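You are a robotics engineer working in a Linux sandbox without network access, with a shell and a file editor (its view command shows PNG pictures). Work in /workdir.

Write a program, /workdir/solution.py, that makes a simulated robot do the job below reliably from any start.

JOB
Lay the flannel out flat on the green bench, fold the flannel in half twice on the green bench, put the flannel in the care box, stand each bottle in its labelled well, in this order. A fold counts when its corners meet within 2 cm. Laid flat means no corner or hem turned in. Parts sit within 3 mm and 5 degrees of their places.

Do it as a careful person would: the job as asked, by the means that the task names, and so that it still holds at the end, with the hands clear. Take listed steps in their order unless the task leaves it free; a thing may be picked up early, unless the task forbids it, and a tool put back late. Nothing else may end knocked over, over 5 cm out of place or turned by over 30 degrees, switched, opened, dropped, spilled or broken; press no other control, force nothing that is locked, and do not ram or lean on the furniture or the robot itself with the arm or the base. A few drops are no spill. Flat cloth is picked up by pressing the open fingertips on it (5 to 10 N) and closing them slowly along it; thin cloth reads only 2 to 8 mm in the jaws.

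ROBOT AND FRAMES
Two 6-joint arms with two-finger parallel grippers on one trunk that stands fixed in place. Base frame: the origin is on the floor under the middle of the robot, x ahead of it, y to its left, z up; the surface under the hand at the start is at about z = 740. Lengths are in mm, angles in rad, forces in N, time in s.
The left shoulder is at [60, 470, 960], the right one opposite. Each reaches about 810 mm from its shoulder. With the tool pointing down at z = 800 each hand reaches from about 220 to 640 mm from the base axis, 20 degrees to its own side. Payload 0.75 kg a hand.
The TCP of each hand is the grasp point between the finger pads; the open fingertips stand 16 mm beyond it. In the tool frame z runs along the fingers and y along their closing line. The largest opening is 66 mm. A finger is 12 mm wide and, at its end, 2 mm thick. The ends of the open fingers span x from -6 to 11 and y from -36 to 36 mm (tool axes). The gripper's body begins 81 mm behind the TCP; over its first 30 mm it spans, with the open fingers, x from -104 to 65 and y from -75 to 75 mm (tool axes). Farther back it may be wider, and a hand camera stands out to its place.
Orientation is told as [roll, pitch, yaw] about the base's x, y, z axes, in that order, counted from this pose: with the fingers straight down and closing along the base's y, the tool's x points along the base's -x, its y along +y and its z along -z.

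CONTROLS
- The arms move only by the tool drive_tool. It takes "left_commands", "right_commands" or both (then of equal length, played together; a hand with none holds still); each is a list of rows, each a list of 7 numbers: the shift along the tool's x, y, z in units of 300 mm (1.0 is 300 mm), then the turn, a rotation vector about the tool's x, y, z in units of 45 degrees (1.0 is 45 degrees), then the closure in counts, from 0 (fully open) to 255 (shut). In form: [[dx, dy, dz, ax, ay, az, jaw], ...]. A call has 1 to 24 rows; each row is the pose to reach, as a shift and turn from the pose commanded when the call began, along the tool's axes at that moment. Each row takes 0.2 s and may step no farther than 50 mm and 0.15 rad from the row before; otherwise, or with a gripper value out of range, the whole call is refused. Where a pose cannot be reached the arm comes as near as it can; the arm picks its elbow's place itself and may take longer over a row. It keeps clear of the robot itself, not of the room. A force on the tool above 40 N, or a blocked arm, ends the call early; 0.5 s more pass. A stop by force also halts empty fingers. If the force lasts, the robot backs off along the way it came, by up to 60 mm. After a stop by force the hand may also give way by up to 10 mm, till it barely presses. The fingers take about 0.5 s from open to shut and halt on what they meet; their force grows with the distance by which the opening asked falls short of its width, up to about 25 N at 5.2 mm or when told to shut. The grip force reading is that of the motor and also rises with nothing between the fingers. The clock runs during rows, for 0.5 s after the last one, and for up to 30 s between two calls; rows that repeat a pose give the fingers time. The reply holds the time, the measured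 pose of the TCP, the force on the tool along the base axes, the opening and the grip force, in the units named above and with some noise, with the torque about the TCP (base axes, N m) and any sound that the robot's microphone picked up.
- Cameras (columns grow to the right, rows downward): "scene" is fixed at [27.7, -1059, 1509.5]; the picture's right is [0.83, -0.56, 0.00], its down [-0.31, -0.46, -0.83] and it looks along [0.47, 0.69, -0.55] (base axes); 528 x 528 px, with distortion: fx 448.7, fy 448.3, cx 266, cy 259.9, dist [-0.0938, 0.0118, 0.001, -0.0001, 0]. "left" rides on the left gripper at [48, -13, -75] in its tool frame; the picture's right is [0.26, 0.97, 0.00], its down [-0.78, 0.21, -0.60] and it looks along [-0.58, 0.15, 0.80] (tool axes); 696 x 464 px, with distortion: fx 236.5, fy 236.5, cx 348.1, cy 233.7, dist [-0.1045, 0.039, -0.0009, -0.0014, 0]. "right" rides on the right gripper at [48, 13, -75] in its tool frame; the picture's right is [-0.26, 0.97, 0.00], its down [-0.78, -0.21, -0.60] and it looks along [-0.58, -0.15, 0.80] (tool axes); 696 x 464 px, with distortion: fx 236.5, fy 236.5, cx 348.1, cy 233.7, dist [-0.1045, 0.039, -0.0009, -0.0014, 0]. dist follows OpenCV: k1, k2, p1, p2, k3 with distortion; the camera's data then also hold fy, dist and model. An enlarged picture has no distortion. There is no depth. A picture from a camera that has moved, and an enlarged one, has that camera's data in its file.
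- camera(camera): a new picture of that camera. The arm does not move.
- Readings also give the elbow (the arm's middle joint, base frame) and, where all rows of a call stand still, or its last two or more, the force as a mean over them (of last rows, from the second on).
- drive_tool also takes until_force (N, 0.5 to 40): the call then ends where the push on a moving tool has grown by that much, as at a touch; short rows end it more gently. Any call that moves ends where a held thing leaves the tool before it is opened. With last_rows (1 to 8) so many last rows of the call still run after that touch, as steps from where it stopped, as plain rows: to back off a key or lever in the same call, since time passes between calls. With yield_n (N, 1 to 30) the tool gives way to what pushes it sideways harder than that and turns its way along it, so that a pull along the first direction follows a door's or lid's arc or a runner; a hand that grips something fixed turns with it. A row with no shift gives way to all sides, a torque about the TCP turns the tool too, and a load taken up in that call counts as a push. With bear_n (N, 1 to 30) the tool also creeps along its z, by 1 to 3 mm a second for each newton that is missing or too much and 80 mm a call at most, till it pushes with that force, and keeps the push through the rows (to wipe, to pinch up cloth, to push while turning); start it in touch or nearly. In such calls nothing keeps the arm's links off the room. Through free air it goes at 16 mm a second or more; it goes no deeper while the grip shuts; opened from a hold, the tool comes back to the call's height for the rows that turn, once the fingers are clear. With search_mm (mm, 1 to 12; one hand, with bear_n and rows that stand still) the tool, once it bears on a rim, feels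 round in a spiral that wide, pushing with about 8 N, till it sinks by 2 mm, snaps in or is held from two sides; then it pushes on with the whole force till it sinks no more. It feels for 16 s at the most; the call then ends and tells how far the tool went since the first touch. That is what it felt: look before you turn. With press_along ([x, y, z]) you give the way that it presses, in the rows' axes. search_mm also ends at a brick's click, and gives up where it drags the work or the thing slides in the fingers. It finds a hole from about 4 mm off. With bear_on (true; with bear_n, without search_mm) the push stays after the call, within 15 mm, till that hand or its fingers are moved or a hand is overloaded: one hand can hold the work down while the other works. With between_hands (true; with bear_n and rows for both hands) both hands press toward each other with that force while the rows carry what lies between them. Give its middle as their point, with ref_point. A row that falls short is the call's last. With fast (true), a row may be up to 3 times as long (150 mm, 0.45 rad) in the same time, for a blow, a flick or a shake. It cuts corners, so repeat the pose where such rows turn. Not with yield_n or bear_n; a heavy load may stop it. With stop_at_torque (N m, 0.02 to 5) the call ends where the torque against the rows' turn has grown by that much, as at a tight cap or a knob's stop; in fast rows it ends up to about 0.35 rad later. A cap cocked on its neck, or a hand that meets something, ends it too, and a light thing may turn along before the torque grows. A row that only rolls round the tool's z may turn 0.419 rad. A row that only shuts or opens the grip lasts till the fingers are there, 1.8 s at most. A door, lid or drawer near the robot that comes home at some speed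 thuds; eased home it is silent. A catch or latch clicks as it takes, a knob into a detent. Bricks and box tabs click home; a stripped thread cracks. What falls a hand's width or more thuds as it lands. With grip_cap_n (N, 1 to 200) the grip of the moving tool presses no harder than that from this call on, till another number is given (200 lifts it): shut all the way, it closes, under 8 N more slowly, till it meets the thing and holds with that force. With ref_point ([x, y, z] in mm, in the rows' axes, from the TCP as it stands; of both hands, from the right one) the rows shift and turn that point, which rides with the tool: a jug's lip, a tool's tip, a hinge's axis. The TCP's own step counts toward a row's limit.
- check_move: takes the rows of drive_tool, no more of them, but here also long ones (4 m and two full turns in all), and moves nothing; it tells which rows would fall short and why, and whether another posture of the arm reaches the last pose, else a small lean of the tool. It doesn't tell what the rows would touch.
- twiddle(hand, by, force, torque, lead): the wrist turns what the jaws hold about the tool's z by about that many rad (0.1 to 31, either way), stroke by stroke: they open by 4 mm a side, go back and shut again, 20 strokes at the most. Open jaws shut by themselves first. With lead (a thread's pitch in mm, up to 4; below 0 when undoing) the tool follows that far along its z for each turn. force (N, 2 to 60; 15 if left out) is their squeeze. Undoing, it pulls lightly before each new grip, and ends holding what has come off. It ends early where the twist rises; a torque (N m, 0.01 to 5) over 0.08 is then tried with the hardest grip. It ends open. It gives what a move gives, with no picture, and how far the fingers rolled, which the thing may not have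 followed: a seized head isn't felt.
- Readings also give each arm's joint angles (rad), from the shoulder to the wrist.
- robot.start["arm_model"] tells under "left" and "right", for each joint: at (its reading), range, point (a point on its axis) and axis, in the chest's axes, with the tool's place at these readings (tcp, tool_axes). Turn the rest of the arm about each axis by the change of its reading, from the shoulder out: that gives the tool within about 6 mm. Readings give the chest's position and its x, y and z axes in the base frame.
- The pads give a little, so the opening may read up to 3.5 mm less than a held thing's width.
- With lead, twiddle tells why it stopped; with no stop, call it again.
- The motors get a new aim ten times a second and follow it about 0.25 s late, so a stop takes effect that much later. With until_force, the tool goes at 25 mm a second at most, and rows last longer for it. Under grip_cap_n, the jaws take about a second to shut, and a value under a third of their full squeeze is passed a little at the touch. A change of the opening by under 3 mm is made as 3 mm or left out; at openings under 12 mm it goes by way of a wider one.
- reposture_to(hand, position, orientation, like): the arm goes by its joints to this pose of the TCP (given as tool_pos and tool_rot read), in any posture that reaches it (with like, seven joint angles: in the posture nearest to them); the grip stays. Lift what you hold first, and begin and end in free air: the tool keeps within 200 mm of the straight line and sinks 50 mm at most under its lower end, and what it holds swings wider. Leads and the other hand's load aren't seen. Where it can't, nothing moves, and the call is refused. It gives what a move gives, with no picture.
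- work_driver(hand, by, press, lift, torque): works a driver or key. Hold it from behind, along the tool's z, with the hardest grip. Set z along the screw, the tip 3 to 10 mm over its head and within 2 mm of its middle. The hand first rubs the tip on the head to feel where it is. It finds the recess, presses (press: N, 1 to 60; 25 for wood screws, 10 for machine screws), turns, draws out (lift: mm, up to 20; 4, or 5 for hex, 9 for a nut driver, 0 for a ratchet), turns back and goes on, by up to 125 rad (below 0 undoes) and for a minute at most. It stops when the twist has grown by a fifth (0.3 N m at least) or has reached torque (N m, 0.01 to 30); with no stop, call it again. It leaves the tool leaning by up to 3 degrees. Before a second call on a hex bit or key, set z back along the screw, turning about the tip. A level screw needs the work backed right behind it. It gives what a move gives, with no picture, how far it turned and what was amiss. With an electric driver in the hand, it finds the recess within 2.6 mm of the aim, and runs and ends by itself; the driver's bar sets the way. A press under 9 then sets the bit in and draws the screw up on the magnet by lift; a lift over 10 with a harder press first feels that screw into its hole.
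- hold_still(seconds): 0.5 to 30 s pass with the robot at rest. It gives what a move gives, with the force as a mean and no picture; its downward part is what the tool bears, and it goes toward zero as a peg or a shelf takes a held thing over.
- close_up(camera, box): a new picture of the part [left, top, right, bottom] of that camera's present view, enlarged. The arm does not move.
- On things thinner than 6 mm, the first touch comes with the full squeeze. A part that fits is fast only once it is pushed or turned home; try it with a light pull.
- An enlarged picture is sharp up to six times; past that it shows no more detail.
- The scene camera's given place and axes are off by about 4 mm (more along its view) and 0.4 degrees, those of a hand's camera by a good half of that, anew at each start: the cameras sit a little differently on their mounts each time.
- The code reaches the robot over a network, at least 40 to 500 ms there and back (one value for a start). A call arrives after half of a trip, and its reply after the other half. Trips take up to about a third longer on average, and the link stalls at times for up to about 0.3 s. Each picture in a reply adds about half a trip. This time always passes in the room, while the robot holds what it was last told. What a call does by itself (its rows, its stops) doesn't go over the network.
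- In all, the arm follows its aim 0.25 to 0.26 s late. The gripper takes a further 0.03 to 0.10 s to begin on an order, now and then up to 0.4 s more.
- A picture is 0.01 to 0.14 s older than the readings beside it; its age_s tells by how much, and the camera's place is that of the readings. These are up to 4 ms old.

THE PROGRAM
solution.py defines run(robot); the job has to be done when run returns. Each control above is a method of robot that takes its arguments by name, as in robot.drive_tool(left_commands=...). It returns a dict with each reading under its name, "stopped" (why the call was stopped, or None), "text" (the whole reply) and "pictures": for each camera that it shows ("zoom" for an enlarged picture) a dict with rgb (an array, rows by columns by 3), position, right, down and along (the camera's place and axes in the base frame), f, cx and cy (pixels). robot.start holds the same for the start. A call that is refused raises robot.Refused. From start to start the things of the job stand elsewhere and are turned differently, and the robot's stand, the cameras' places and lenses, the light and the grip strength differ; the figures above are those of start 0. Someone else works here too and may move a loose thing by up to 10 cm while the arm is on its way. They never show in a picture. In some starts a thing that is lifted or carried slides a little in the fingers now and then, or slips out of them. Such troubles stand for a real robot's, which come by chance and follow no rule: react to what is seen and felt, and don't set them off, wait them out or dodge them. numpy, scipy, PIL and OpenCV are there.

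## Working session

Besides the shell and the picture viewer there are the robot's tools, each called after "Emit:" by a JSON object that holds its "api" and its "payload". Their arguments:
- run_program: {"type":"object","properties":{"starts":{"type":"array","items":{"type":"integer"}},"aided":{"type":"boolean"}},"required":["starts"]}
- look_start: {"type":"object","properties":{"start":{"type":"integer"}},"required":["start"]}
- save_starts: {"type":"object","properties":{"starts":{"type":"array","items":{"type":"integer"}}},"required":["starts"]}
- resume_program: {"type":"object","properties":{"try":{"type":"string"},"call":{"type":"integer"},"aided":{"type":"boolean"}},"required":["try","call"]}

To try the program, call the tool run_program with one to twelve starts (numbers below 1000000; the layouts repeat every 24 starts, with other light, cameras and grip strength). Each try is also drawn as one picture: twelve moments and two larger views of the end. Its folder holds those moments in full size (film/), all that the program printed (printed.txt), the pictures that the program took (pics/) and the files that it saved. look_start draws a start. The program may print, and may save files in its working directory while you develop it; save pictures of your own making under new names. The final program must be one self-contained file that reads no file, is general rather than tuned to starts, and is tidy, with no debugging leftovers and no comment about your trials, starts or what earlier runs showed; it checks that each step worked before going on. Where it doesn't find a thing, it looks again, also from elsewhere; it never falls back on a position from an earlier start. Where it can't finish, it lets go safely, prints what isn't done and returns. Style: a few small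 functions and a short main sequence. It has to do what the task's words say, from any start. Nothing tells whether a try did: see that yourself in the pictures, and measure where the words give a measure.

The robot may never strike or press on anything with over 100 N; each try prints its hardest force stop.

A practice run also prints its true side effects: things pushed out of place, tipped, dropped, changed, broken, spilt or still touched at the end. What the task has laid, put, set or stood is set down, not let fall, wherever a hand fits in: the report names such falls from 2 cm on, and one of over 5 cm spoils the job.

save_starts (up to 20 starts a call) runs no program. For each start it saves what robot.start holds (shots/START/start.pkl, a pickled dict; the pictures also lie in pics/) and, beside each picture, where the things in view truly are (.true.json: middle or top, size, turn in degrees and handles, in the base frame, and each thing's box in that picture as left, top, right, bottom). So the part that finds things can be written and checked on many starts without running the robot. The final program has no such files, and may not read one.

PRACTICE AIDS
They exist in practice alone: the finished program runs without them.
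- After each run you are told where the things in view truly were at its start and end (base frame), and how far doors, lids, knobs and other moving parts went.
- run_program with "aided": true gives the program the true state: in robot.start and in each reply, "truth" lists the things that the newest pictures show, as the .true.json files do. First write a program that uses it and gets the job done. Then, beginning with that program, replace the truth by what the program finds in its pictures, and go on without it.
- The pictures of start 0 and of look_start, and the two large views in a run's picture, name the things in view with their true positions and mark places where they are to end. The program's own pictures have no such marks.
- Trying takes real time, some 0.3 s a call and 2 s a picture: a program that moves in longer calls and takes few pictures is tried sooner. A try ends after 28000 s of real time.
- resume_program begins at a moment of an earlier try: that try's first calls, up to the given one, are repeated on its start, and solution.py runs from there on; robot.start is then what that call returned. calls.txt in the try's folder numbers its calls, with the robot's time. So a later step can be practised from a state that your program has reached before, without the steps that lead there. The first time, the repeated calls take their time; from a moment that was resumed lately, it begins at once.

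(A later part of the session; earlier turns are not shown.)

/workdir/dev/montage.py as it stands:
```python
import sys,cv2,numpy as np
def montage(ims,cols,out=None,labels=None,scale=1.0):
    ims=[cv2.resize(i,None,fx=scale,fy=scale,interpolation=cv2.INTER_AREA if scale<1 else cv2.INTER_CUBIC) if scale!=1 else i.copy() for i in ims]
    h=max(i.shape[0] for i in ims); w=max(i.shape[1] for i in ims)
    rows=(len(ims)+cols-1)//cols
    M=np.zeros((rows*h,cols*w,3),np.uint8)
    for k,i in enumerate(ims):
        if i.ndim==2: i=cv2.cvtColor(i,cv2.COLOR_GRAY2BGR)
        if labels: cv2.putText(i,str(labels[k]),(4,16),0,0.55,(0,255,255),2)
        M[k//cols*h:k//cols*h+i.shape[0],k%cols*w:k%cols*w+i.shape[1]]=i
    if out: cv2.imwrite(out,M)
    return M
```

```bash
cd /workdir; cat > l.sh <<'EOF'
#!/bin/bash
# logs of a batch: ./l.sh 044 'pattern' width
cd /workdir; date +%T; for d in $(ls -dv runs/$1_*); do echo "== $d"; grep -E "${2:-.}" $d/log.txt | grep -v CAL= | cut -c1-${3:-220}; done
EOF
chmod +x l.sh; ./l.sh 044 'survey|TROUBLE|FLAT|pair|stretched|trail|TEXT' 150
```

```text
14:45:42
== runs/044_start0
[59 t=70 r=77] survey area 15723 sides [114. 166. 139. 130.] miss [11.  8. 16.  9.] bulk [0.28, 0.36, 0.33, 0.01] [[504, 111, 741], [465, 24, 741], [4
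[59 t=70 r=77] pair [([420.0, 222.0], 'no', 0.0), ([481.0, 24.0], 'no', 0.55)]
[82 t=113 r=236] stretched to 252 [2.8, 3.5] [12.1, -9.6, 3.2] [10.4, 9.5, 2.4]
[90 t=128 r=275] survey area 29128 sides [197. 243. 138. 251.] miss [ 8. 10. 12. 40.] bulk [0.11, 0.0, 0.09, 0.0] [[454, -3, 742], [316, -115, 743], [
[90 t=128 r=276] pair [([318.0, 227.0], 'no', 0.0), ([451.0, -3.0], 'true', 0.2)]
[92 t=132 r=280] TROUBLE the flannel is no longer where it was
[97 t=140 r=288] survey area 26626 sides [195. 194. 125. 244.] miss [ 9.  7.  9. 37.] bulk [0.11, 0.0, 0.3, 0.0] [[454, -3, 742], [316, -115, 743], [4
[97 t=140 r=288] pair [([354.0, 188.0], 'no', 0.0), ([321.0, -115.0], 'true', 0.0)]
[115 t=172 r=382] stretched to 275 [2.8, 3.1] [12.4, -9.2, 3.8] [12.1, 10.1, 3.7]
[123 t=187 r=425] survey area 30017 sides [129. 286. 145. 346.] miss [15. 63. 92.  8.] bulk [0.23, 0.0, 0.0, 0.02] [[454, 12, 742], [332, -124, 777], 
[123 t=187 r=426] pair [([349.0, 227.0], 'no', 0.0), ([351.0, -112.0], 'no', 0.0)]
[125 t=192 r=429] TROUBLE the flannel is no longer where it was
[130 t=197 r=440] survey area 29529 sides [131. 292. 145. 346.] miss [15. 58. 96.  9.] bulk [0.25, 0.0, 0.0, 0.03] [[454, 12, 742], [332, -124, 777], 
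[130 t=197 r=441] pair [([352.0, 197.0], 'no', 0.0), ([351.0, -112.0], 'no', 0.0)]
[149 t=231 r=550] stretched to 295 [3.1, 2.4] [13.5, -9.4, 3.2] [13.2, 10.1, 3.6]
[157 t=247 r=601] survey area 41690 sides [112. 311. 247. 354.] miss [ 11.  35. 102.  16.] bulk [0.21, 0.0, 0.0, 0.01] [[504, 99, 741], [333, -91, 741
[157 t=247 r=603] pair [([501.0, 98.0], 'true', 0.0), ([322.0, -106.0], 'no', 0.0)]
[187 t=300 r=731] stretched to 216 [2.4, 3.1] [12.9, -9.9, 4.7] [12.6, 11.7, 3.4]
[191 t=316 r=769] TROUBLE the flannel does not lie flat
[195 t=319 r=774] survey area 78203 sides [257. 271. 318. 295.] miss [34.  6. 23.  6.] bulk [0.03, 0.13, 0.01, 0.05] [[638, 183, 741], [640, -58, 745]
== runs/044_start1
[59 t=67 r=73] survey area 24502 sides [163. 139. 193. 201.] miss [12. 38.  7. 25.] bulk [0.11, 0.13, 0.0, 0.02] [[462, 102, 741], [398, 39, 748], [37
[59 t=67 r=74] pair [([473.0, 275.0], 'true', 0.0), ([421.0, 37.0], 'no', 0.45)]
[88 t=107 r=203] stretched to 333 [2.2, 2.8] [12.9, -7.2, 4.5] [11.2, 9.0, 1.0]
[96 t=120 r=235] survey area 47041 sides [279. 348.  61. 253.] miss [11.  1. 15.  6.] bulk [0.0, 0.27, 0.0, 0.0] [[488, -3, 741], [652, -151, 763], [4
[96 t=120 r=235] pair [([635.0, 211.0], 'true', 0.4), ([419.0, 26.0], 'true', 0.4)]
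[119 t=163 r=338] stretched to 238 [2.2, 1.8] [11.3, -9.6, 2.4] [12.6, 12.2, 4.0]
[127 t=177 r=368] survey area 75017 sides [261. 290. 298. 281.] miss [ 3. 26. 10. 28.] bulk [0.02, 0.0, 0.0, 0.1] [[589, 193, 741], [576, -74, 741], [
[127 t=177 r=369] pair [([601.0, 194.0], 'true', 0.2), ([574.0, -71.0], 'true', 0.5)]
[152 t=214 r=461] stretched to 230 [1.4, 2.2] [12.6, -10.9, 3.6] [12.1, 10.6, 3.5]
[160 t=227 r=497] survey area 79936 sides [299. 295. 274. 268.] miss [ 2. 12. 19.  2.] bulk [0.01, 0.0, 0.06, 0.01] [[621, 178, 741], [638, -105, 741]
[160 t=227 r=497] pair [([364.0, 157.0], 'no', 0.0), ([350.0, -103.0], 'true', 0.0)]
[179 t=259 r=581] stretched to 199 [2.4, 1.6] [13.0, -12.1, 4.4] [12.2, 13.0, 3.8]
[187 t=272 r=623] survey area 74475 sides [257. 278. 274. 289.] miss [ 6.  8.  3. 40.] bulk [0.04, 0.0, 0.0, 0.0] [[594, 192, 741], [595, -91, 741], [
[187 t=272 r=623] pair [([605.0, 188.0], 'true', 0.25), ([593.0, -88.0], 'true', 0.5)]
[211 t=309 r=709] stretched to 218 [2.0, 2.6] [13.2, -11.0, 4.2] [12.6, 12.9, 3.2]
[220 t=323 r=742] survey area 83977 sides [293. 284. 293. 298.] miss [ 2. 15.  7. 33.] bulk [0.0, 0.02, 0.01, 0.0] [[653, 171, 744], [640, -109, 741],
[220 t=323 r=742] pair [([653.0, 166.0], 'true', 0.5), ([358.0, -101.0], 'no', 0.0)]
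[222 t=327 r=746] TROUBLE the flannel is no longer where it was
[223 t=330 r=748] TROUBLE the flannel does not lie flat
[227 t=332 r=752] survey area 84015 sides [293. 284. 293. 298.] miss [ 2. 15.  5. 34.] bulk [0.0, 0.02, 0.0, 0.0] [[653, 171, 744], [640, -109, 741], 
== runs/044_start2
[59 t=80 r=103] survey area 19973 sides [132. 260. 131. 145.] miss [35. 20. 26.  4.] bulk [0.0, 0.2, 0.12, 0.07] [[455, 103, 741], [478, 40, 763], [35
[59 t=80 r=103] pair [([360.0, 231.0], 'true', 0.0), ([421.0, 24.0], 'no', 0.45)]
[85 t=124 r=271] stretched to 260 [1.5, 4.8] [12.8, -10.2, 3.2] [12.7, 10.4, 3.2]
[94 t=145 r=340] survey area 47480 sides [262. 302. 121. 324.] miss [ 9. 25. 37. 16.] bulk [0.0, 0.2, 0.12, 0.08] [[440, -38, 744], [665, -124, 741], 
[94 t=145 r=340] pair [([601.0, 230.0], 'true', 0.2), ([439.0, -36.0], 'true', 0.3)]
[118 t=189 r=439] stretched to 243 [1.8, 1.8] [15.6, -10.4, 4.9] [12.6, 11.7, 2.9]
[126 t=204 r=478] survey area 91458 sides [288. 313. 298. 306.] miss [ 4.  6.  3. 11.] bulk [0.02, 0.01, 0.02, 0.03] [[323, -108, 741], [610, -115, 74
[126 t=204 r=478] pair [([612.0, 195.0], 'true', 0.25), ([606.0, -115.0], 'true', 0.55)]
[145 t=242 r=567] stretched to 234 [2.1, 2.1] [14.6, -11.7, 5.1] [14.0, 11.3, 4.4]
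[153 t=261 r=626] survey area 77036 sides [282. 286. 247. 311.] miss [29. 13. 10. 17.] bulk [0.0, 0.21, 0.18, 0.29] [[404, -145, 741], [637, -108, 748
[153 t=261 r=626] pair [([373.0, 128.0], 'true', 0.0), ([402.0, -144.0], 'true', 0.0)]
[169 t=295 r=718] stretched to 248 [1.5, 2.1] [15.2, -12.1, 4.7] [13.8, 12.4, 3.7]
[177 t=316 r=780] survey area 78419 sides [261. 311. 249. 309.] miss [15. 16.  4. 14.] bulk [0.15, 0.13, 0.01, 0.25] [[321, -83, 741], [580, -97, 747]
[177 t=316 r=780] pair [([589.0, 207.0], 'true', 0.15), ([583.0, -88.0], 'true', 0.6)]
[198 t=356 r=869] stretched to 223 [2.4, 2.4] [14.6, -10.3, 4.5] [14.0, 11.6, 4.1]
[206 t=371 r=907] survey area 82323 sides [266. 297. 275. 316.] miss [10. 16.  8. 16.] bulk [0.03, 0.04, 0.03, 0.09] [[396, -126, 741], [624, -108, 74
[206 t=371 r=908] pair [([357.0, 165.0], 'no', 0.0), ([382.0, -130.0], 'no', 0.0)]
[224 t=408 r=980] stretched to 228 [2.7, 1.8] [15.7, -11.0, 6.3] [14.8, 12.3, 4.9]
[228 t=420 r=1009] TROUBLE the flannel does not lie flat
[232 t=423 r=1013] survey area 77000 sides [243. 316. 263. 305.] miss [20. 33.  4.  4.] bulk [0.12, 0.16, 0.0, 0.28] [[365, -103, 748], [550, -106, 74
== runs/044_start3
[59 t=68 r=73] survey area 21202 sides [122. 228. 131. 207.] miss [47. 24. 14. 25.] bulk [0.0, 0.77, 0.17, 0.42] [[402, 135, 741], [339, 62, 741], [31
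[59 t=68 r=73] pair [([373.0, 301.0], 'true', 0.0), ([358.0, 58.0], 'no', 0.45)]
[88 t=110 r=211] stretched to 325 [2.3, 3.6] [12.2, -6.8, 2.5] [12.4, 8.0, 3.5]
[97 t=125 r=245] survey area 52056 sides [314. 294. 162. 290.] miss [12. 26. 81. 17.] bulk [0.0, 0.06, 0.0, 0.09] [[510, -24, 741], [638, -132, 744], 
[97 t=125 r=246] pair [([405.0, 43.0], 'true', 0.0), ([643.0, -125.0], 'true', 0.6)]
[117 t=157 r=292] TEXT left hand out of reach, approached as far as the arm can: row 18 (row 18: joint 2 at its end (1 is at the shoulder); short by 0
[119 t=160 r=301] TROUBLE the fingers do not get hold of the flannel
[125 t=168 r=311] survey area 50589 sides [308. 316. 111. 286.] miss [16. 23. 31. 21.] bulk [0.0, 0.11, 0.08, 0.06] [[510, -24, 741], [637, -133, 745]
[125 t=168 r=311] pair [([415.0, 25.0], 'true', 0.15), ([643.0, -126.0], 'true', 0.65)]
[143 t=203 r=401] stretched to 225 [2.2, 4.3] [14.1, -10.6, 4.5] [13.9, 11.7, 2.9]
[151 t=223 r=456] survey area 65252 sides [191. 304. 281. 280.] miss [30.  9. 26.  2.] bulk [0.11, 0.04, 0.0, 0.03] [[471, -160, 741], [317, -98, 756]
[151 t=223 r=456] pair [([570.0, 105.0], 'true', 0.3), ([472.0, -156.0], 'true', 0.0)]
[170 t=257 r=551] stretched to 234 [2.3, 2.1] [12.8, -9.7, 4.4] [13.2, 10.8, 3.1]
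[178 t=270 r=591] survey area 80451 sides [256. 300. 266. 315.] miss [ 8.  6. 14.  8.] bulk [0.08, 0.08, 0.03, 0.11] [[636, -111, 749], [412, -112, 74
[178 t=270 r=591] pair [([388.0, 199.0], 'no', 0.0), ([388.0, -114.0], 'no', 0.0)]
[195 t=303 r=724] stretched to 262 [4.8, 1.9] [13.8, -11.4, 3.8] [13.8, 12.9, 4.4]
[203 t=318 r=778] survey area 77123 sides [232. 316. 266. 306.] miss [ 2.  7. 14.  6.] bulk [0.12, 0.01, 0.02, 0.16] [[552, -147, 742], [353, -116, 74
[203 t=318 r=779] pair [([576.0, 162.0], 'true', 0.2), ([552.0, -146.0], 'true', 0.15)]
[220 t=345 r=824] TEXT right hand out of reach, approached as far as the arm can: row 17 (row 17: joint 2 at its end (1 is at the shoulder); short by 
[225 t=361 r=858] TEXT right hand out of reach, approached as far as the arm can: row 2 (row 2: joint 2 at its end (1 is at the shoulder); short by 10
[226 t=362 r=861] TEXT right hand out of reach, approached as far as the arm can: row 2 (row 2: joint 2 at its end (1 is at the shoulder); short by 28
[227 t=363 r=863] TEXT right hand out of reach, approached as far as the arm can: row 1 (row 1: joint 2 at its end (1 is at the shoulder); short by 21
[228 t=364 r=864] TEXT right hand out of reach, approached as far as the arm can: row 1 (row 1: joint 2 at its end (1 is at the shoulder); short by 16
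[229 t=364 r=866] TEXT right hand out of reach, approached as far as the arm can: row 1 (row 1: joint 2 at its end (1 is at the shoulder); short by 12
[230 t=365 r=868] TEXT right hand out of reach, approached as far as the arm can: row 1 (row 1: joint 2 at its end (1 is at the shoulder); short by 10
[231 t=367 r=872] TEXT right hand out of reach, approached as far as the arm can: row 6 (row 6: joint 2 at its end (1 is at the shoulder); short by 0.
[233 t=370 r=878] TROUBLE the fingers do not get hold of the flannel
[236 t=376 r=887] TROUBLE the flannel does not lie flat
[240 t=378 r=891] survey area 77807 sides [252. 294. 262. 313.] miss [ 4.  5. 12.  8.] bulk [0.04, 0.01, 0.02, 0.14] [[581, -134, 741], [359, -116, 74
== runs/044_start4
[56 t=76 r=75] TEXT right hand out of reach, approached as far as the arm can: row 12 (row 12: the arm can't take that pose from this posture; short b
[59 t=76 r=78] survey area 21339 sides [134. 181. 118. 223.] miss [16.  3. 15. 16.] bulk [0.13, 0.29, 0.0, 0.0] [[501, 184, 741], [438, 103, 741], [41
[59 t=76 r=78] pair None
[64 t=87 r=98] trail left
[72 t=103 r=147] survey area 38648 sides [165. 194. 198. 380.] miss [24. 26. 49. 24.] bulk [0.03, 0.0, 0.0, 0.04] [[477, 64, 741], [357, 229, 746], [4
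[72 t=103 r=148] pair [([353.0, 235.0], 'true', 0.0), ([397.0, -63.0], 'no', 0.0)]
[99 t=145 r=265] stretched to 313 [2.2, 1.7] [13.9, -9.8, 4.8] [12.4, 11.3, 3.3]
[107 t=160 r=305] survey area 55001 sides [264. 285. 211. 283.] miss [15.  2. 14. 90.] bulk [0.17, 0.0, 0.04, 0.0] [[549, 22, 747], [335, 208, 741], [
[107 t=160 r=306] pair [([335.0, 211.0], 'true', 0.0), ([550.0, 30.0], 'true', 0.6)]
[124 t=194 r=375] stretched to 217 [2.3, 1.5] [14.5, -11.4, 5.1] [13.2, 14.1, 3.9]
[132 t=209 r=415] survey area 80606 sides [292. 274. 275. 296.] miss [13.  2. 25.  3.] bulk [0.0, 0.04, 0.29, 0.02] [[634, -103, 752], [641, 146, 741]
[132 t=209 r=416] pair [([373.0, 184.0], 'no', 0.0), ([356.0, -102.0], 'true', 0.0)]
[148 t=240 r=505] stretched to 240 [3.2, 2.1] [13.2, -10.2, 3.4] [13.3, 11.8, 4.0]
[156 t=259 r=554] survey area 78633 sides [276. 294. 282. 290.] miss [30. 12. 22.  8.] bulk [0.01, 0.12, 0.0, 0.04] [[577, -108, 760], [596, 154, 741]
[156 t=259 r=555] pair [([619.0, 156.0], 'no', 0.35), ([584.0, -99.0], 'true', 0.45)]
[185 t=301 r=657] TEXT right hand out of reach, approached as far as the arm can: row 9 (row 9: joint 2 at its end (1 is at the shoulder); short by 0.
[187 t=304 r=666] TROUBLE the fingers do not get hold of the flannel
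[194 t=312 r=684] survey area 84985 sides [328. 281. 273. 300.] miss [27.  5. 28.  8.] bulk [0.0, 0.04, 0.03, 0.03] [[633, -105, 754], [602, 139, 741]
[194 t=312 r=685] pair [([352.0, 168.0], 'no', 0.0), ([334.0, -108.0], 'true', 0.0)]
[215 t=347 r=773] stretched to 215 [3.7, 2.3] [14.2, -11.0, 5.4] [13.5, 11.8, 4.0]
[219 t=358 r=802] TROUBLE the flannel does not lie flat
[223 t=361 r=808] survey area 81742 sides [286. 300. 301. 282.] miss [38.  7. 37. 28.] bulk [0.13, 0.03, 0.12, 0.02] [[605, -118, 753], [575, 129, 741
== runs/044_start5
[56 t=75 r=74] TEXT right hand out of reach, approached as far as the arm can: row 11 (row 11: the arm can't take that pose from this posture; short b
[59 t=75 r=77] survey area 25306 sides [165. 275. 138. 138.] miss [19. 20. 16. 25.] bulk [0.0, 0.1, 0.02, 0.0] [[458, 216, 741], [446, 133, 750], [367
[59 t=75 r=78] pair None
[64 t=87 r=97] trail left
[70 t=103 r=142] TEXT right hand out of reach, approached as far as the arm can: row 1 (row 1: the arm can't take that pose from this posture; short b
[73 t=103 r=145] survey area 34484 sides [186. 311. 141. 306.] miss [22. 91. 76.  2.] bulk [0.1, 0.0, 0.0, 0.0] [[532, 112, 741], [388, 215, 746], [36
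[73 t=103 r=146] pair [([497.0, 183.0], 'no', 0.0), ([470.0, -87.0], 'no', 0.05)]
[83 t=120 r=193] TEXT right hand out of reach, approached as far as the arm can: row 1 (row 1: the arm can't take that pose from this posture; short b
[97 t=142 r=278] stretched to 213 [2.6, 2.2] [14.8, -9.2, 4.8] [13.1, 11.7, 3.8]
[106 t=158 r=320] survey area 73498 sides [293. 251. 258. 307.] miss [17. 17.  6. 15.] bulk [0.0, 0.16, 0.0, 0.0] [[689, 159, 741], [462, 195, 745], [
[106 t=158 r=320] pair [([469.0, 197.0], 'true', 0.0), ([383.0, -102.0], 'true', 0.0)]
[126 t=192 r=397] stretched to 244 [2.0, 2.2] [7.9, -6.7, -1.4] [13.6, 12.7, 4.7]
[134 t=210 r=443] survey area 87388 sides [295. 314. 291. 303.] miss [12. 38.  5. 26.] bulk [0.0, 0.13, 0.0, 0.14] [[608, 197, 741], [342, 170, 741], 
[134 t=210 r=443] pair [([608.0, 198.0], 'true', 0.25), ([581.0, -99.0], 'no', 0.5)]
[142 t=226 r=476] TEXT right hand out of reach, approached as far as the arm can: row 3 (row 3: joint 2 at its end (1 is at the shoulder); short by 11
[144 t=228 r=480] TEXT right hand out of reach, approached as far as the arm can: row 1 (row 1: joint 2 at its end (1 is at the shoulder); short by 7.
[146 t=229 r=485] TEXT right hand out of reach, approached as far as the arm can: row 1 (row 1: joint 2 at its end (1 is at the shoulder); short by 7.
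[148 t=232 r=492] TEXT right hand out of reach, approached as far as the arm can: row 3 (row 3: joint 2 at its end (1 is at the shoulder); short by 0.
[153 t=238 r=511] TEXT right hand out of reach, approached as far as the arm can: row 2 (row 2: joint 2 at its end (1 is at the shoulder); short by 9.
[154 t=239 r=514] TEXT right hand out of reach, approached as far as the arm can: row 2 (row 2: joint 2 at its end (1 is at the shoulder); short by 26
[155 t=240 r=517] TEXT right hand out of reach, approached as far as the arm can: row 1 (row 1: joint 2 at its end (1 is at the shoulder); short by 19
[156 t=241 r=519] TEXT right hand out of reach, approached as far as the arm can: row 1 (row 1: joint 2 at its end (1 is at the shoulder); short by 13
[157 t=242 r=521] TEXT right hand out of reach, approached as far as the arm can: row 1 (row 1: joint 2 at its end (1 is at the shoulder); short by 11
< truncated lines 142-146 >
...pair [([347.0, 176.0], 'true', 0.0), ([335.0, -97.0], 'true', 0.0)]
[201 t=308 r=670] stretched to 197 [2.4, 1.8] [9.7, -7.5, 3.2] [13.9, 13.6, 4.0]
[209 t=322 r=710] survey area 81374 sides [288. 316. 292. 267.] miss [11. 27. 13. 37.] bulk [0.0, 0.09, 0.0, 0.14] [[584, 210, 742], [354, 131, 755], 
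[209 t=322 r=710] pair [([368.0, 180.0], 'no', 0.0), ([322.0, -85.0], 'true', 0.0)]
[224 t=351 r=779] stretched to 227 [2.2, 2.2] [14.0, -9.0, 3.7] [13.0, 11.0, 2.7]
[228 t=363 r=807] TROUBLE the flannel does not lie flat
[232 t=365 r=812] survey area 73217 sides [268. 266. 277. 290.] miss [ 8. 22. 36. 12.] bulk [0.0, 0.15, 0.39, 0.0] [[463, 144, 741], [305, 127, 741], 
== runs/044_start6
[56 t=79 r=97] TEXT right hand out of reach, approached as far as the arm can: row 11 (row 11: the arm can't take that pose from this posture; short b
[59 t=79 r=102] survey area 20466 sides [140. 168. 159. 184.] miss [16.  5. 15. 14.] bulk [0.02, 0.35, 0.06, 0.02] [[552, 144, 741], [515, 48, 748], [
[59 t=79 r=102] pair None
[68 t=95 r=141] trail left
[73 t=110 r=187] TEXT right hand out of reach, approached as far as the arm can: row 1 (row 1: the arm can't take that pose from this posture; short b
[76 t=110 r=190] survey area 22882 sides [106. 249. 155. 255.] miss [17. 44.  3.  2.] bulk [0.01, 0.04, 0.02, 0.0] [[350, 105, 741], [411, -98, 741], 
[76 t=110 r=191] pair [([332.0, 124.0], 'no', 0.0), ([432.0, -92.0], 'no', 0.0)]
[100 t=151 r=327] stretched to 197 [3.8, 2.8] [13.3, -10.2, 4.7] [12.1, 12.7, 3.0]
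[108 t=170 r=381] survey area 56657 sides [280. 219. 154. 246.] miss [3. 5. 4. 2.] bulk [0.08, 0.08, 0.0, 0.01] [[338, 134, 741], [309, -80, 742], [56
[108 t=170 r=382] pair [([318.0, 142.0], 'no', 0.0), ([611.0, -32.0], 'no', 0.65)]
[123 t=203 r=470] TROUBLE stopped in row 13 (left hand): the held thing left the tool; the commanded pose is now the measured one
[125 t=207 r=481] trail right
[135 t=226 r=531] survey area 17388 sides [122. 189.  95. 289.] miss [15.  4. 51. 17.] bulk [0.08, 0.08, 0.0, 0.05] [[456, -45, 741], [355, -69, 741],
[135 t=226 r=532] pair [([432.0, 168.0], 'true', 0.0), ([359.0, -71.0], 'true', 0.0)]
[150 t=257 r=651] stretched to 221 [2.3, 2.2] [14.8, -9.9, 5.4] [14.0, 11.2, 3.9]
[158 t=276 r=711] survey area 64357 sides [237. 285. 226. 263.] miss [5. 5. 7. 3.] bulk [0.05, 0.03, 0.04, 0.0] [[538, -90, 757], [305, -92, 741], [33
[158 t=276 r=712] pair [([543.0, 157.0], 'no', 0.05), ([554.0, -111.0], 'no', 0.25)]
[184 t=318 r=834] stretched to 259 [2.0, 2.0] [14.6, -10.4, 5.3] [11.5, 12.1, 3.3]
[192 t=331 r=871] survey area 80456 sides [259. 311. 260. 302.] miss [ 5.  8. 11.  4.] bulk [0.0, 0.12, 0.11, 0.03] [[618, -125, 742], [344, -101, 741
[192 t=331 r=871] pair [([389.0, 199.0], 'no', 0.0), ([353.0, -99.0], 'true', 0.0)]
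[215 t=378 r=971] stretched to 226 [3.4, 2.0] [15.0, -9.7, 5.1] [12.2, 10.7, 4.1]
[219 t=389 r=999] TROUBLE the flannel does not lie flat
[223 t=392 r=1004] survey area 73780 sides [253. 324. 253. 268.] miss [ 1. 14.  8. 18.] bulk [0.09, 0.08, 0.01, 0.15] [[572, -115, 741], [314, -79, 74
== runs/044_start8
[59 t=80 r=108] survey area 21204 sides [ 91. 265. 107. 207.] miss [20.  7.  9.  5.] bulk [0.29, 0.27, 0.07, 0.07] [[428, 244, 741], [416, 144, 756], 
[59 t=80 r=108] pair None
[68 t=96 r=148] trail left
[76 t=113 r=199] survey area 29869 sides [ 81. 290. 206. 334.] miss [ 26.  15.   9. 116.] bulk [0.02, 0.05, 0.08, 0.0] [[369, 158, 755], [461, 211, 74
[76 t=113 r=200] pair [([468.0, 204.0], 'true', 0.0), ([449.0, -99.0], 'no', 0.0)]
[100 t=155 r=367] stretched to 251 [3.0, 4.1] [13.3, -9.8, 4.0] [12.6, 12.9, 5.2]
[108 t=180 r=435] survey area 62332 sides [298. 318. 107. 316.] miss [11. 39.  1. 15.] bulk [0.0, 0.23, 0.15, 0.0] [[529, 128, 742], [547, 241, 744], 
[108 t=180 r=435] pair [([557.0, 231.0], 'true', 0.0), ([398.0, -34.0], 'true', 0.1)]
[132 t=228 r=549] TEXT right hand out of reach, approached as far as the arm can: row 1 (row 1: joint 2 at its end (1 is at the shoulder); short by 5.
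[134 t=231 r=558] TEXT right hand out of reach, approached as far as the arm can: row 4 (row 4: joint 2 at its end (1 is at the shoulder); short by 0.
[136 t=240 r=585] TROUBLE the fingers do not get hold of the flannel
[143 t=252 r=619] survey area 63209 sides [281. 325. 151. 289.] miss [ 7. 36.  1.  7.] bulk [0.0, 0.16, 0.09, 0.02] [[532, 135, 742], [546, 250, 742],
[143 t=252 r=619] pair [([558.0, 237.0], 'no', 0.05), ([399.0, 3.0], 'no', 0.5)]
[162 t=289 r=729] stretched to 229 [2.3, 2.3] [14.4, -10.7, 5.4] [13.3, 13.4, 4.4]
[170 t=304 r=773] survey area 86998 sides [287. 309. 280. 307.] miss [17.  8.  5. 17.] bulk [0.0, 0.1, 0.0, 0.0] [[598, 192, 743], [315, 171, 741], [3
[170 t=304 r=774] pair [([602.0, 180.0], 'true', 0.25), ([615.0, -112.0], 'no', 0.55)]
[193 t=346 r=871] stretched to 255 [2.1, 2.1] [13.0, -9.6, 4.8] [13.2, 12.5, 5.4]
[201 t=360 r=906] survey area 88940 sides [287. 312. 284. 311.] miss [ 4. 18.  3. 13.] bulk [0.0, 0.09, 0.03, 0.0] [[636, 191, 747], [348, 186, 743], 
[201 t=360 r=907] pair [([356.0, 176.0], 'true', 0.0), ([354.0, -115.0], 'true', 0.0)]
[221 t=398 r=978] stretched to 239 [2.3, 1.6] [14.8, -10.4, 6.7] [13.9, 13.2, 4.9]
[225 t=411 r=1005] TROUBLE the flannel does not lie flat
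[229 t=414 r=1010] survey area 84406 sides [278. 316. 281. 307.] miss [31. 25.  4. 24.] bulk [0.0, 0.05, 0.0, 0.11] [[598, 192, 744], [323, 167, 741],
== runs/044_start9
[63 t=71 r=100] survey area 19940 sides [ 91. 289. 125. 192.] miss [21. 17. 33.  6.] bulk [0.0, 0.22, 0.09, 0.05] [[532, 371, 741], [522, 273, 741], [
[63 t=71 r=100] pair None
[68 t=81 r=120] trail left
[76 t=97 r=167] survey area 40802 sides [263. 172. 180. 298.] miss [45. 22. 10. 12.] bulk [0.05, 0.11, 0.05, 0.06] [[443, 177, 741], [430, 273, 746], 
[76 t=97 r=167] pair [([430.0, 268.0], 'true', 0.0), ([454.0, -73.0], 'no', 0.05)]
[95 t=129 r=288] stretched to 342 [2.2, 2.0] [15.0, -7.3, 3.9] [13.7, 11.2, 4.9]
[103 t=143 r=341] survey area 60300 sides [154. 349. 332. 275.] miss [ 8. 41. 34.  1.] bulk [0.0, 0.03, 0.04, 0.0] [[502, 41, 741], [641, 248, 741], [
[103 t=143 r=341] pair [([401.0, 59.0], 'true', 0.0), ([571.0, -143.0], 'no', 0.25)]
[125 t=179 r=424] stretched to 205 [2.0, 2.5] [14.7, -9.6, 6.0] [14.2, 14.9, 3.8]
[134 t=195 r=468] survey area 68058 sides [315. 244. 281. 212.] miss [11. 21.  8. 12.] bulk [0.05, 0.09, 0.01, 0.21] [[527, -96, 741], [611, 149, 741]
[134 t=195 r=469] pair [([608.0, 145.0], 'true', 0.35), ([319.0, -62.0], 'true', 0.0)]
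[154 t=229 r=557] stretched to 333 [2.2, 2.3] [14.7, -7.3, 4.6] [14.3, 10.9, 6.1]
[162 t=247 r=616] survey area 54729 sides [158. 262. 311. 394.] miss [81. 17.  3. 34.] bulk [0.0, 0.11, 0.0, 0.03] [[554, 58, 743], [334, 238, 741], [
[162 t=247 r=617] pair [([331.0, 235.0], 'true', 0.0), ([551.0, 53.0], 'true', 0.7)]
[181 t=281 r=715] stretched to 228 [2.2, 1.7] [15.4, -10.7, 5.2] [14.1, 14.7, 5.1]
[190 t=295 r=757] survey area 86069 sides [320. 281. 287. 295.] miss [27. 13.  4.  1.] bulk [0.0, 0.01, 0.02, 0.0] [[635, -65, 741], [649, 210, 743], 
[190 t=295 r=757] pair [([370.0, 241.0], 'true', 0.0), ([341.0, -41.0], 'true', 0.0)]
[205 t=323 r=833] stretched to 213 [1.9, 2.2] [14.6, -9.9, 4.9] [13.7, 13.6, 4.0]
[209 t=335 r=866] TROUBLE the flannel does not lie flat
[213 t=337 r=871] survey area 79438 sides [300. 292. 266. 285.] miss [41. 17.  5. 10.] bulk [0.11, 0.0, 0.02, 0.0] [[614, -94, 741], [598, 191, 741], 
== runs/044_start10
[59 t=74 r=100] survey area 20599 sides [ 80. 215. 146. 215.] miss [ 7. 10. 16. 35.] bulk [0.13, 0.57, 0.11, 0.0] [[498, 197, 741], [421, 123, 741], [
[59 t=74 r=101] pair None
[64 t=85 r=122] trail left
[72 t=102 r=173] survey area 46735 sides [189. 339. 245. 346.] miss [ 27.   8. 136.  13.] bulk [0.02, 0.09, 0.0, 0.01] [[432, 103, 741], [355, 266, 74
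[72 t=102 r=174] pair [([355.0, 258.0], 'true', 0.0), ([455.0, -108.0], 'no', 0.0)]
[99 t=150 r=338] stretched to 321 [2.5, 4.0] [15.1, -9.0, 6.4] [12.4, 9.9, 5.3]
[107 t=169 r=396] survey area 50195 sides [308. 315. 110. 342.] miss [57.  1. 34.  5.] bulk [0.0, 0.0, 0.01, 0.0] [[531, 13, 744], [336, 223, 741], [4
[107 t=169 r=396] pair [([335.0, 216.0], 'true', 0.0), ([527.0, 9.0], 'true', 0.45)]
[125 t=200 r=463] TEXT right hand out of reach, approached as far as the arm can: row 20 (row 20: joint 2 at its end (1 is at the shoulder); short by 
[130 t=207 r=488] stretched to 214 [2.5, 1.7] [15.1, -10.5, 5.3] [13.7, 12.8, 5.4]
[138 t=222 r=529] survey area 86800 sides [305. 284. 299. 293.] miss [ 9. 13. 14.  1.] bulk [0.0, 0.02, 0.06, 0.0] [[639, -85, 741], [647, 171, 741], 
[138 t=222 r=530] pair [([349.0, 201.0], 'true', 0.0), ([331.0, -86.0], 'true', 0.0)]
[157 t=256 r=629] stretched to 221 [1.6, 2.3] [14.6, -10.7, 5.0] [14.3, 12.9, 6.1]
[165 t=270 r=669] survey area 80608 sides [286. 297. 290. 278.] miss [ 7.  6. 37.  7.] bulk [0.01, 0.05, 0.05, 0.0] [[591, -103, 741], [537, 157, 741]
[165 t=270 r=670] pair [([325.0, 165.0], 'true', 0.0), ([331.0, -102.0], 'true', 0.0)]
[184 t=304 r=765] stretched to 213 [2.6, 3.5] [10.1, -8.2, 1.6] [13.3, 12.8, 4.3]
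[192 t=319 r=814] survey area 82388 sides [294. 297. 279. 281.] miss [13.  9.  7.  4.] bulk [0.04, 0.02, 0.05, 0.0] [[589, -120, 741], [570, 167, 741]
[192 t=319 r=814] pair [([329.0, 171.0], 'true', 0.0), ([335.0, -104.0], 'true', 0.0)]
[211 t=354 r=902] stretched to 212 [2.2, 2.3] [11.8, -8.3, 2.8] [13.9, 12.1, 4.4]
[215 t=366 r=934] TROUBLE the flannel does not lie flat
[220 t=370 r=939] survey area 80199 sides [286. 298. 281. 276.] miss [20. 10.  9.  3.] bulk [0.11, 0.1, 0.03, 0.0] [[572, -126, 741], [577, 159, 741],
== runs/044_start11
[63 t=74 r=80] survey area 19220 sides [102. 209. 136. 188.] miss [11.  6. 15. 22.] bulk [0.11, 0.65, 0.28, 0.02] [[567, 295, 741], [504, 212, 741], [
[63 t=74 r=81] pair None
[72 t=88 r=109] trail left
[80 t=105 r=155] survey area 40219 sides [239. 235. 101. 342.] miss [28.  3. 29.  5.] bulk [0.08, 0.1, 0.02, 0.06] [[507, 84, 741], [333, 229, 747], [
[80 t=105 r=155] pair [([338.0, 225.0], 'true', 0.0), ([448.0, -99.0], 'no', 0.0)]
[105 t=143 r=261] stretched to 361 [2.6, 3.5] [8.6, -6.0, 1.0] [11.7, 10.6, 3.3]
[113 t=158 r=302] survey area 48150 sides [418. 312. 294.  11.] miss [13. 19.  5. 23.] bulk [0.04, 0.09, 0.0, 0.03] [[517, 28, 741], [303, 216, 742], 
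[113 t=158 r=302] pair [([311.0, 212.0], 'true', 0.0), ([521.0, 26.0], 'true', 0.5)]
[135 t=194 r=382] stretched to 216 [2.6, 2.6] [11.3, -8.3, 3.9] [12.8, 11.1, 4.0]
[143 t=209 r=423] survey area 87743 sides [302. 277. 316. 301.] miss [30.  5. 19.  4.] bulk [0.13, 0.09, 0.1, 0.0] [[627, -86, 741], [633, 174, 741], 
[143 t=209 r=423] pair [([343.0, 192.0], 'true', 0.0), ([638.0, -90.0], 'true', 0.65)]
[165 t=246 r=529] stretched to 372 [2.2, 2.2] [14.1, -9.1, 6.2] [12.5, 10.0, 3.9]
[174 t=260 r=563] survey area 46789 sides [282. 445. 217. 101.] miss [ 8.  6. 29.  6.] bulk [0.04, 0.11, 0.01, 0.0] [[599, -167, 741], [448, 56, 741],
[174 t=260 r=564] pair [([655.0, 240.0], 'true', 0.45), ([452.0, 50.0], 'true', 0.6)]
[208 t=313 r=699] stretched to 224 [2.2, 3.8] [13.8, -12.6, 4.8] [13.1, 12.0, 4.0]
[216 t=331 r=744] survey area 44150 sides [ 75. 381. 298. 259.] miss [ 4. 18. 38. 11.] bulk [0.15, 0.14, 0.0, 0.03] [[513, -161, 743], [311, -99, 741]
[216 t=331 r=745] pair [([349.0, 167.0], 'no', 0.0), ([310.0, -99.0], 'true', 0.0)]
[235 t=365 r=817] stretched to 196 [2.6, 2.6] [13.5, -11.8, 5.2] [12.3, 12.2, 4.0]
[239 t=376 r=840] TROUBLE the flannel does not lie flat
[243 t=379 r=845] survey area 76464 sides [302. 283. 268. 270.] miss [12. 27.  4. 21.] bulk [0.02, 0.09, 0.07, 0.12] [[564, -108, 746], [581, 165, 747
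== runs/044_start12
[59 t=77 r=100] survey area 20342 sides [124. 190. 126. 209.] miss [22.  7. 23.  8.] bulk [0.08, 0.55, 0.05, 0.06] [[521, 176, 741], [460, 90, 741], [
[59 t=77 r=100] pair None
[65 t=91 r=135] trail left
[73 t=113 r=201] survey area 37508 sides [118. 375. 231. 358.] miss [  1.  54.  14. 147.] bulk [0.0, 0.0, 0.09, 0.0] [[456, 68, 741], [398, -103, 742]
[73 t=113 r=202] pair [([506.0, 211.0], 'true', 0.0), ([413.0, -123.0], 'no', 0.0)]
[93 t=151 r=321] stretched to 334 [2.0, 1.7] [13.3, -9.5, 3.5] [13.1, 10.9, 3.6]
[102 t=166 r=353] survey area 63034 sides [ 86. 395. 346. 290.] miss [10.  1. 47.  3.] bulk [0.12, 0.1, 0.0, 0.0] [[407, 38, 741], [596, -178, 745], [
[102 t=166 r=354] pair [([409.0, 39.0], 'true', 0.15), ([607.0, -177.0], 'true', 0.35)]
[126 t=214 r=480] stretched to 205 [2.4, 1.9] [14.4, -10.9, 4.2] [12.5, 12.7, 3.1]
[134 t=229 r=525] survey area 88076 sides [321. 295. 291. 287.] miss [19.  2. 24.  2.] bulk [0.0, 0.0, 0.04, 0.02] [[322, 158, 741], [325, -108, 741],
[134 t=229 r=526] pair [([325.0, 160.0], 'true', 0.0), ([328.0, -108.0], 'true', 0.0)]
[149 t=262 r=622] stretched to 212 [2.4, 2.4] [14.1, -11.5, 4.3] [14.1, 12.8, 3.1]
[157 t=278 r=672] survey area 87430 sides [309. 302. 306. 280.] miss [30.  3. 24.  6.] bulk [0.0, 0.11, 0.1, 0.03] [[318, 162, 746], [336, -97, 741], 
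[157 t=278 r=672] pair [([613.0, 157.0], 'no', 0.45), ([614.0, -135.0], 'true', 0.5)]
[169 t=300 r=719] TEXT right hand out of reach, approached as far as the arm can: row 3 (row 3: joint 2 at its end (1 is at the shoulder); short by 12
[172 t=303 r=732] TEXT right hand out of reach, approached as far as the arm can: row 1 (row 1: joint 2 at its end (1 is at the shoulder); short by 4.
[173 t=305 r=737] TEXT right hand out of reach, approached as far as the arm can: row 4 (row 4: joint 2 at its end (1 is at the shoulder); short by 0.
[179 t=313 r=766] TEXT right hand out of reach, approached as far as the arm can: row 1 (row 1: joint 2 at its end (1 is at the shoulder); short by 10
[180 t=314 r=769] TEXT right hand out of reach, approached as far as the arm can: row 1 (row 1: joint 2 at its end (1 is at the shoulder); short by 7.
[181 t=315 r=772] TEXT right hand out of reach, approached as far as the arm can: row 1 (row 1: joint 2 at its end (1 is at the shoulder); short by 7.
[182 t=316 r=774] TEXT right hand out of reach, approached as far as the arm can: row 1 (row 1: joint 2 at its end (1 is at the shoulder); short by 7.
[183 t=317 r=777] TEXT right hand out of reach, approached as far as the arm can: row 1 (row 1: joint 2 at its end (1 is at the shoulder); short by 6.
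[184 t=319 r=782] TEXT right hand out of reach, approached as far as the arm can: row 4 (row 4: joint 2 at its end (1 is at the shoulder); short by 0.
[186 t=322 r=791] TROUBLE the fingers do not get hold of the flannel
[193 t=330 r=814] survey area 89532 sides [314. 284. 310. 296.] miss [19.  2. 13.  5.] bulk [0.0, 0.05, 0.06, 0.0] [[342, 190, 741], [334, -94, 741], 
[193 t=330 r=814] pair [([343.0, 187.0], 'true', 0.0), ([335.0, -93.0], 'true', 0.0)]
[212 t=366 r=906] stretched to 212 [1.7, 2.6] [13.5, -10.4, 6.0] [13.9, 12.4, 3.5]
[216 t=378 r=937] TROUBLE the flannel does not lie flat
[220 t=381 r=942] survey area 84906 sides [303. 303. 296. 277.] miss [27.  5. 20.  5.] bulk [0.05, 0.16, 0.02, 0.01] [[325, 159, 741], [328, -91, 741]
```

```bash
cd /workdir; cat > dev/mb.py <<'EOF'
# montage of a batch: mb.py 044 name lastN cols scale [starts]
import sys,glob,cv2,os,re,numpy as np
sys.path.insert(0,'/workdir/dev')
from montage import montage
b,name,n,cols,sc=sys.argv[1],sys.argv[2],int(sys.argv[3]),int(sys.argv[4]),float(sys.argv[5])
ds=sorted(glob.glob(f'/workdir/runs/{b}_*'),key=lambda d:int(d.split('start')[1]))
if len(sys.argv)>6: ds=[d for d in ds if d.split('start')[1] in sys.argv[6].split(',')]
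ims=[];labs=[]
for d in ds:
    f=[x for x in sorted(glob.glob(d+'/v*.jpg')) if re.search('_('+name+').jpg',x)]
    f=f[-n:] if n>0 else f[:-n]
    for x in f:
        i=cv2.imread(x); ims.append(cv2.resize(i,None,fx=500/max(i.shape[:2]),fy=500/max(i.shape[:2]),interpolation=cv2.INTER_AREA)); labs.append(d.split('start')[1]+' '+os.path.basename(x)[1:-4])
    for _ in range(abs(n)-len(f) if abs(n)<=cols else 0): ims.append(np.zeros((500,500,3),np.uint8)); labs.append('')
montage(ims,cols,'/workdir/dev/m0.png',labs,sc); print(len(ims))
EOF
python3 dev/mb.py 044 survey 4 8 0.48
```

```text
48
```

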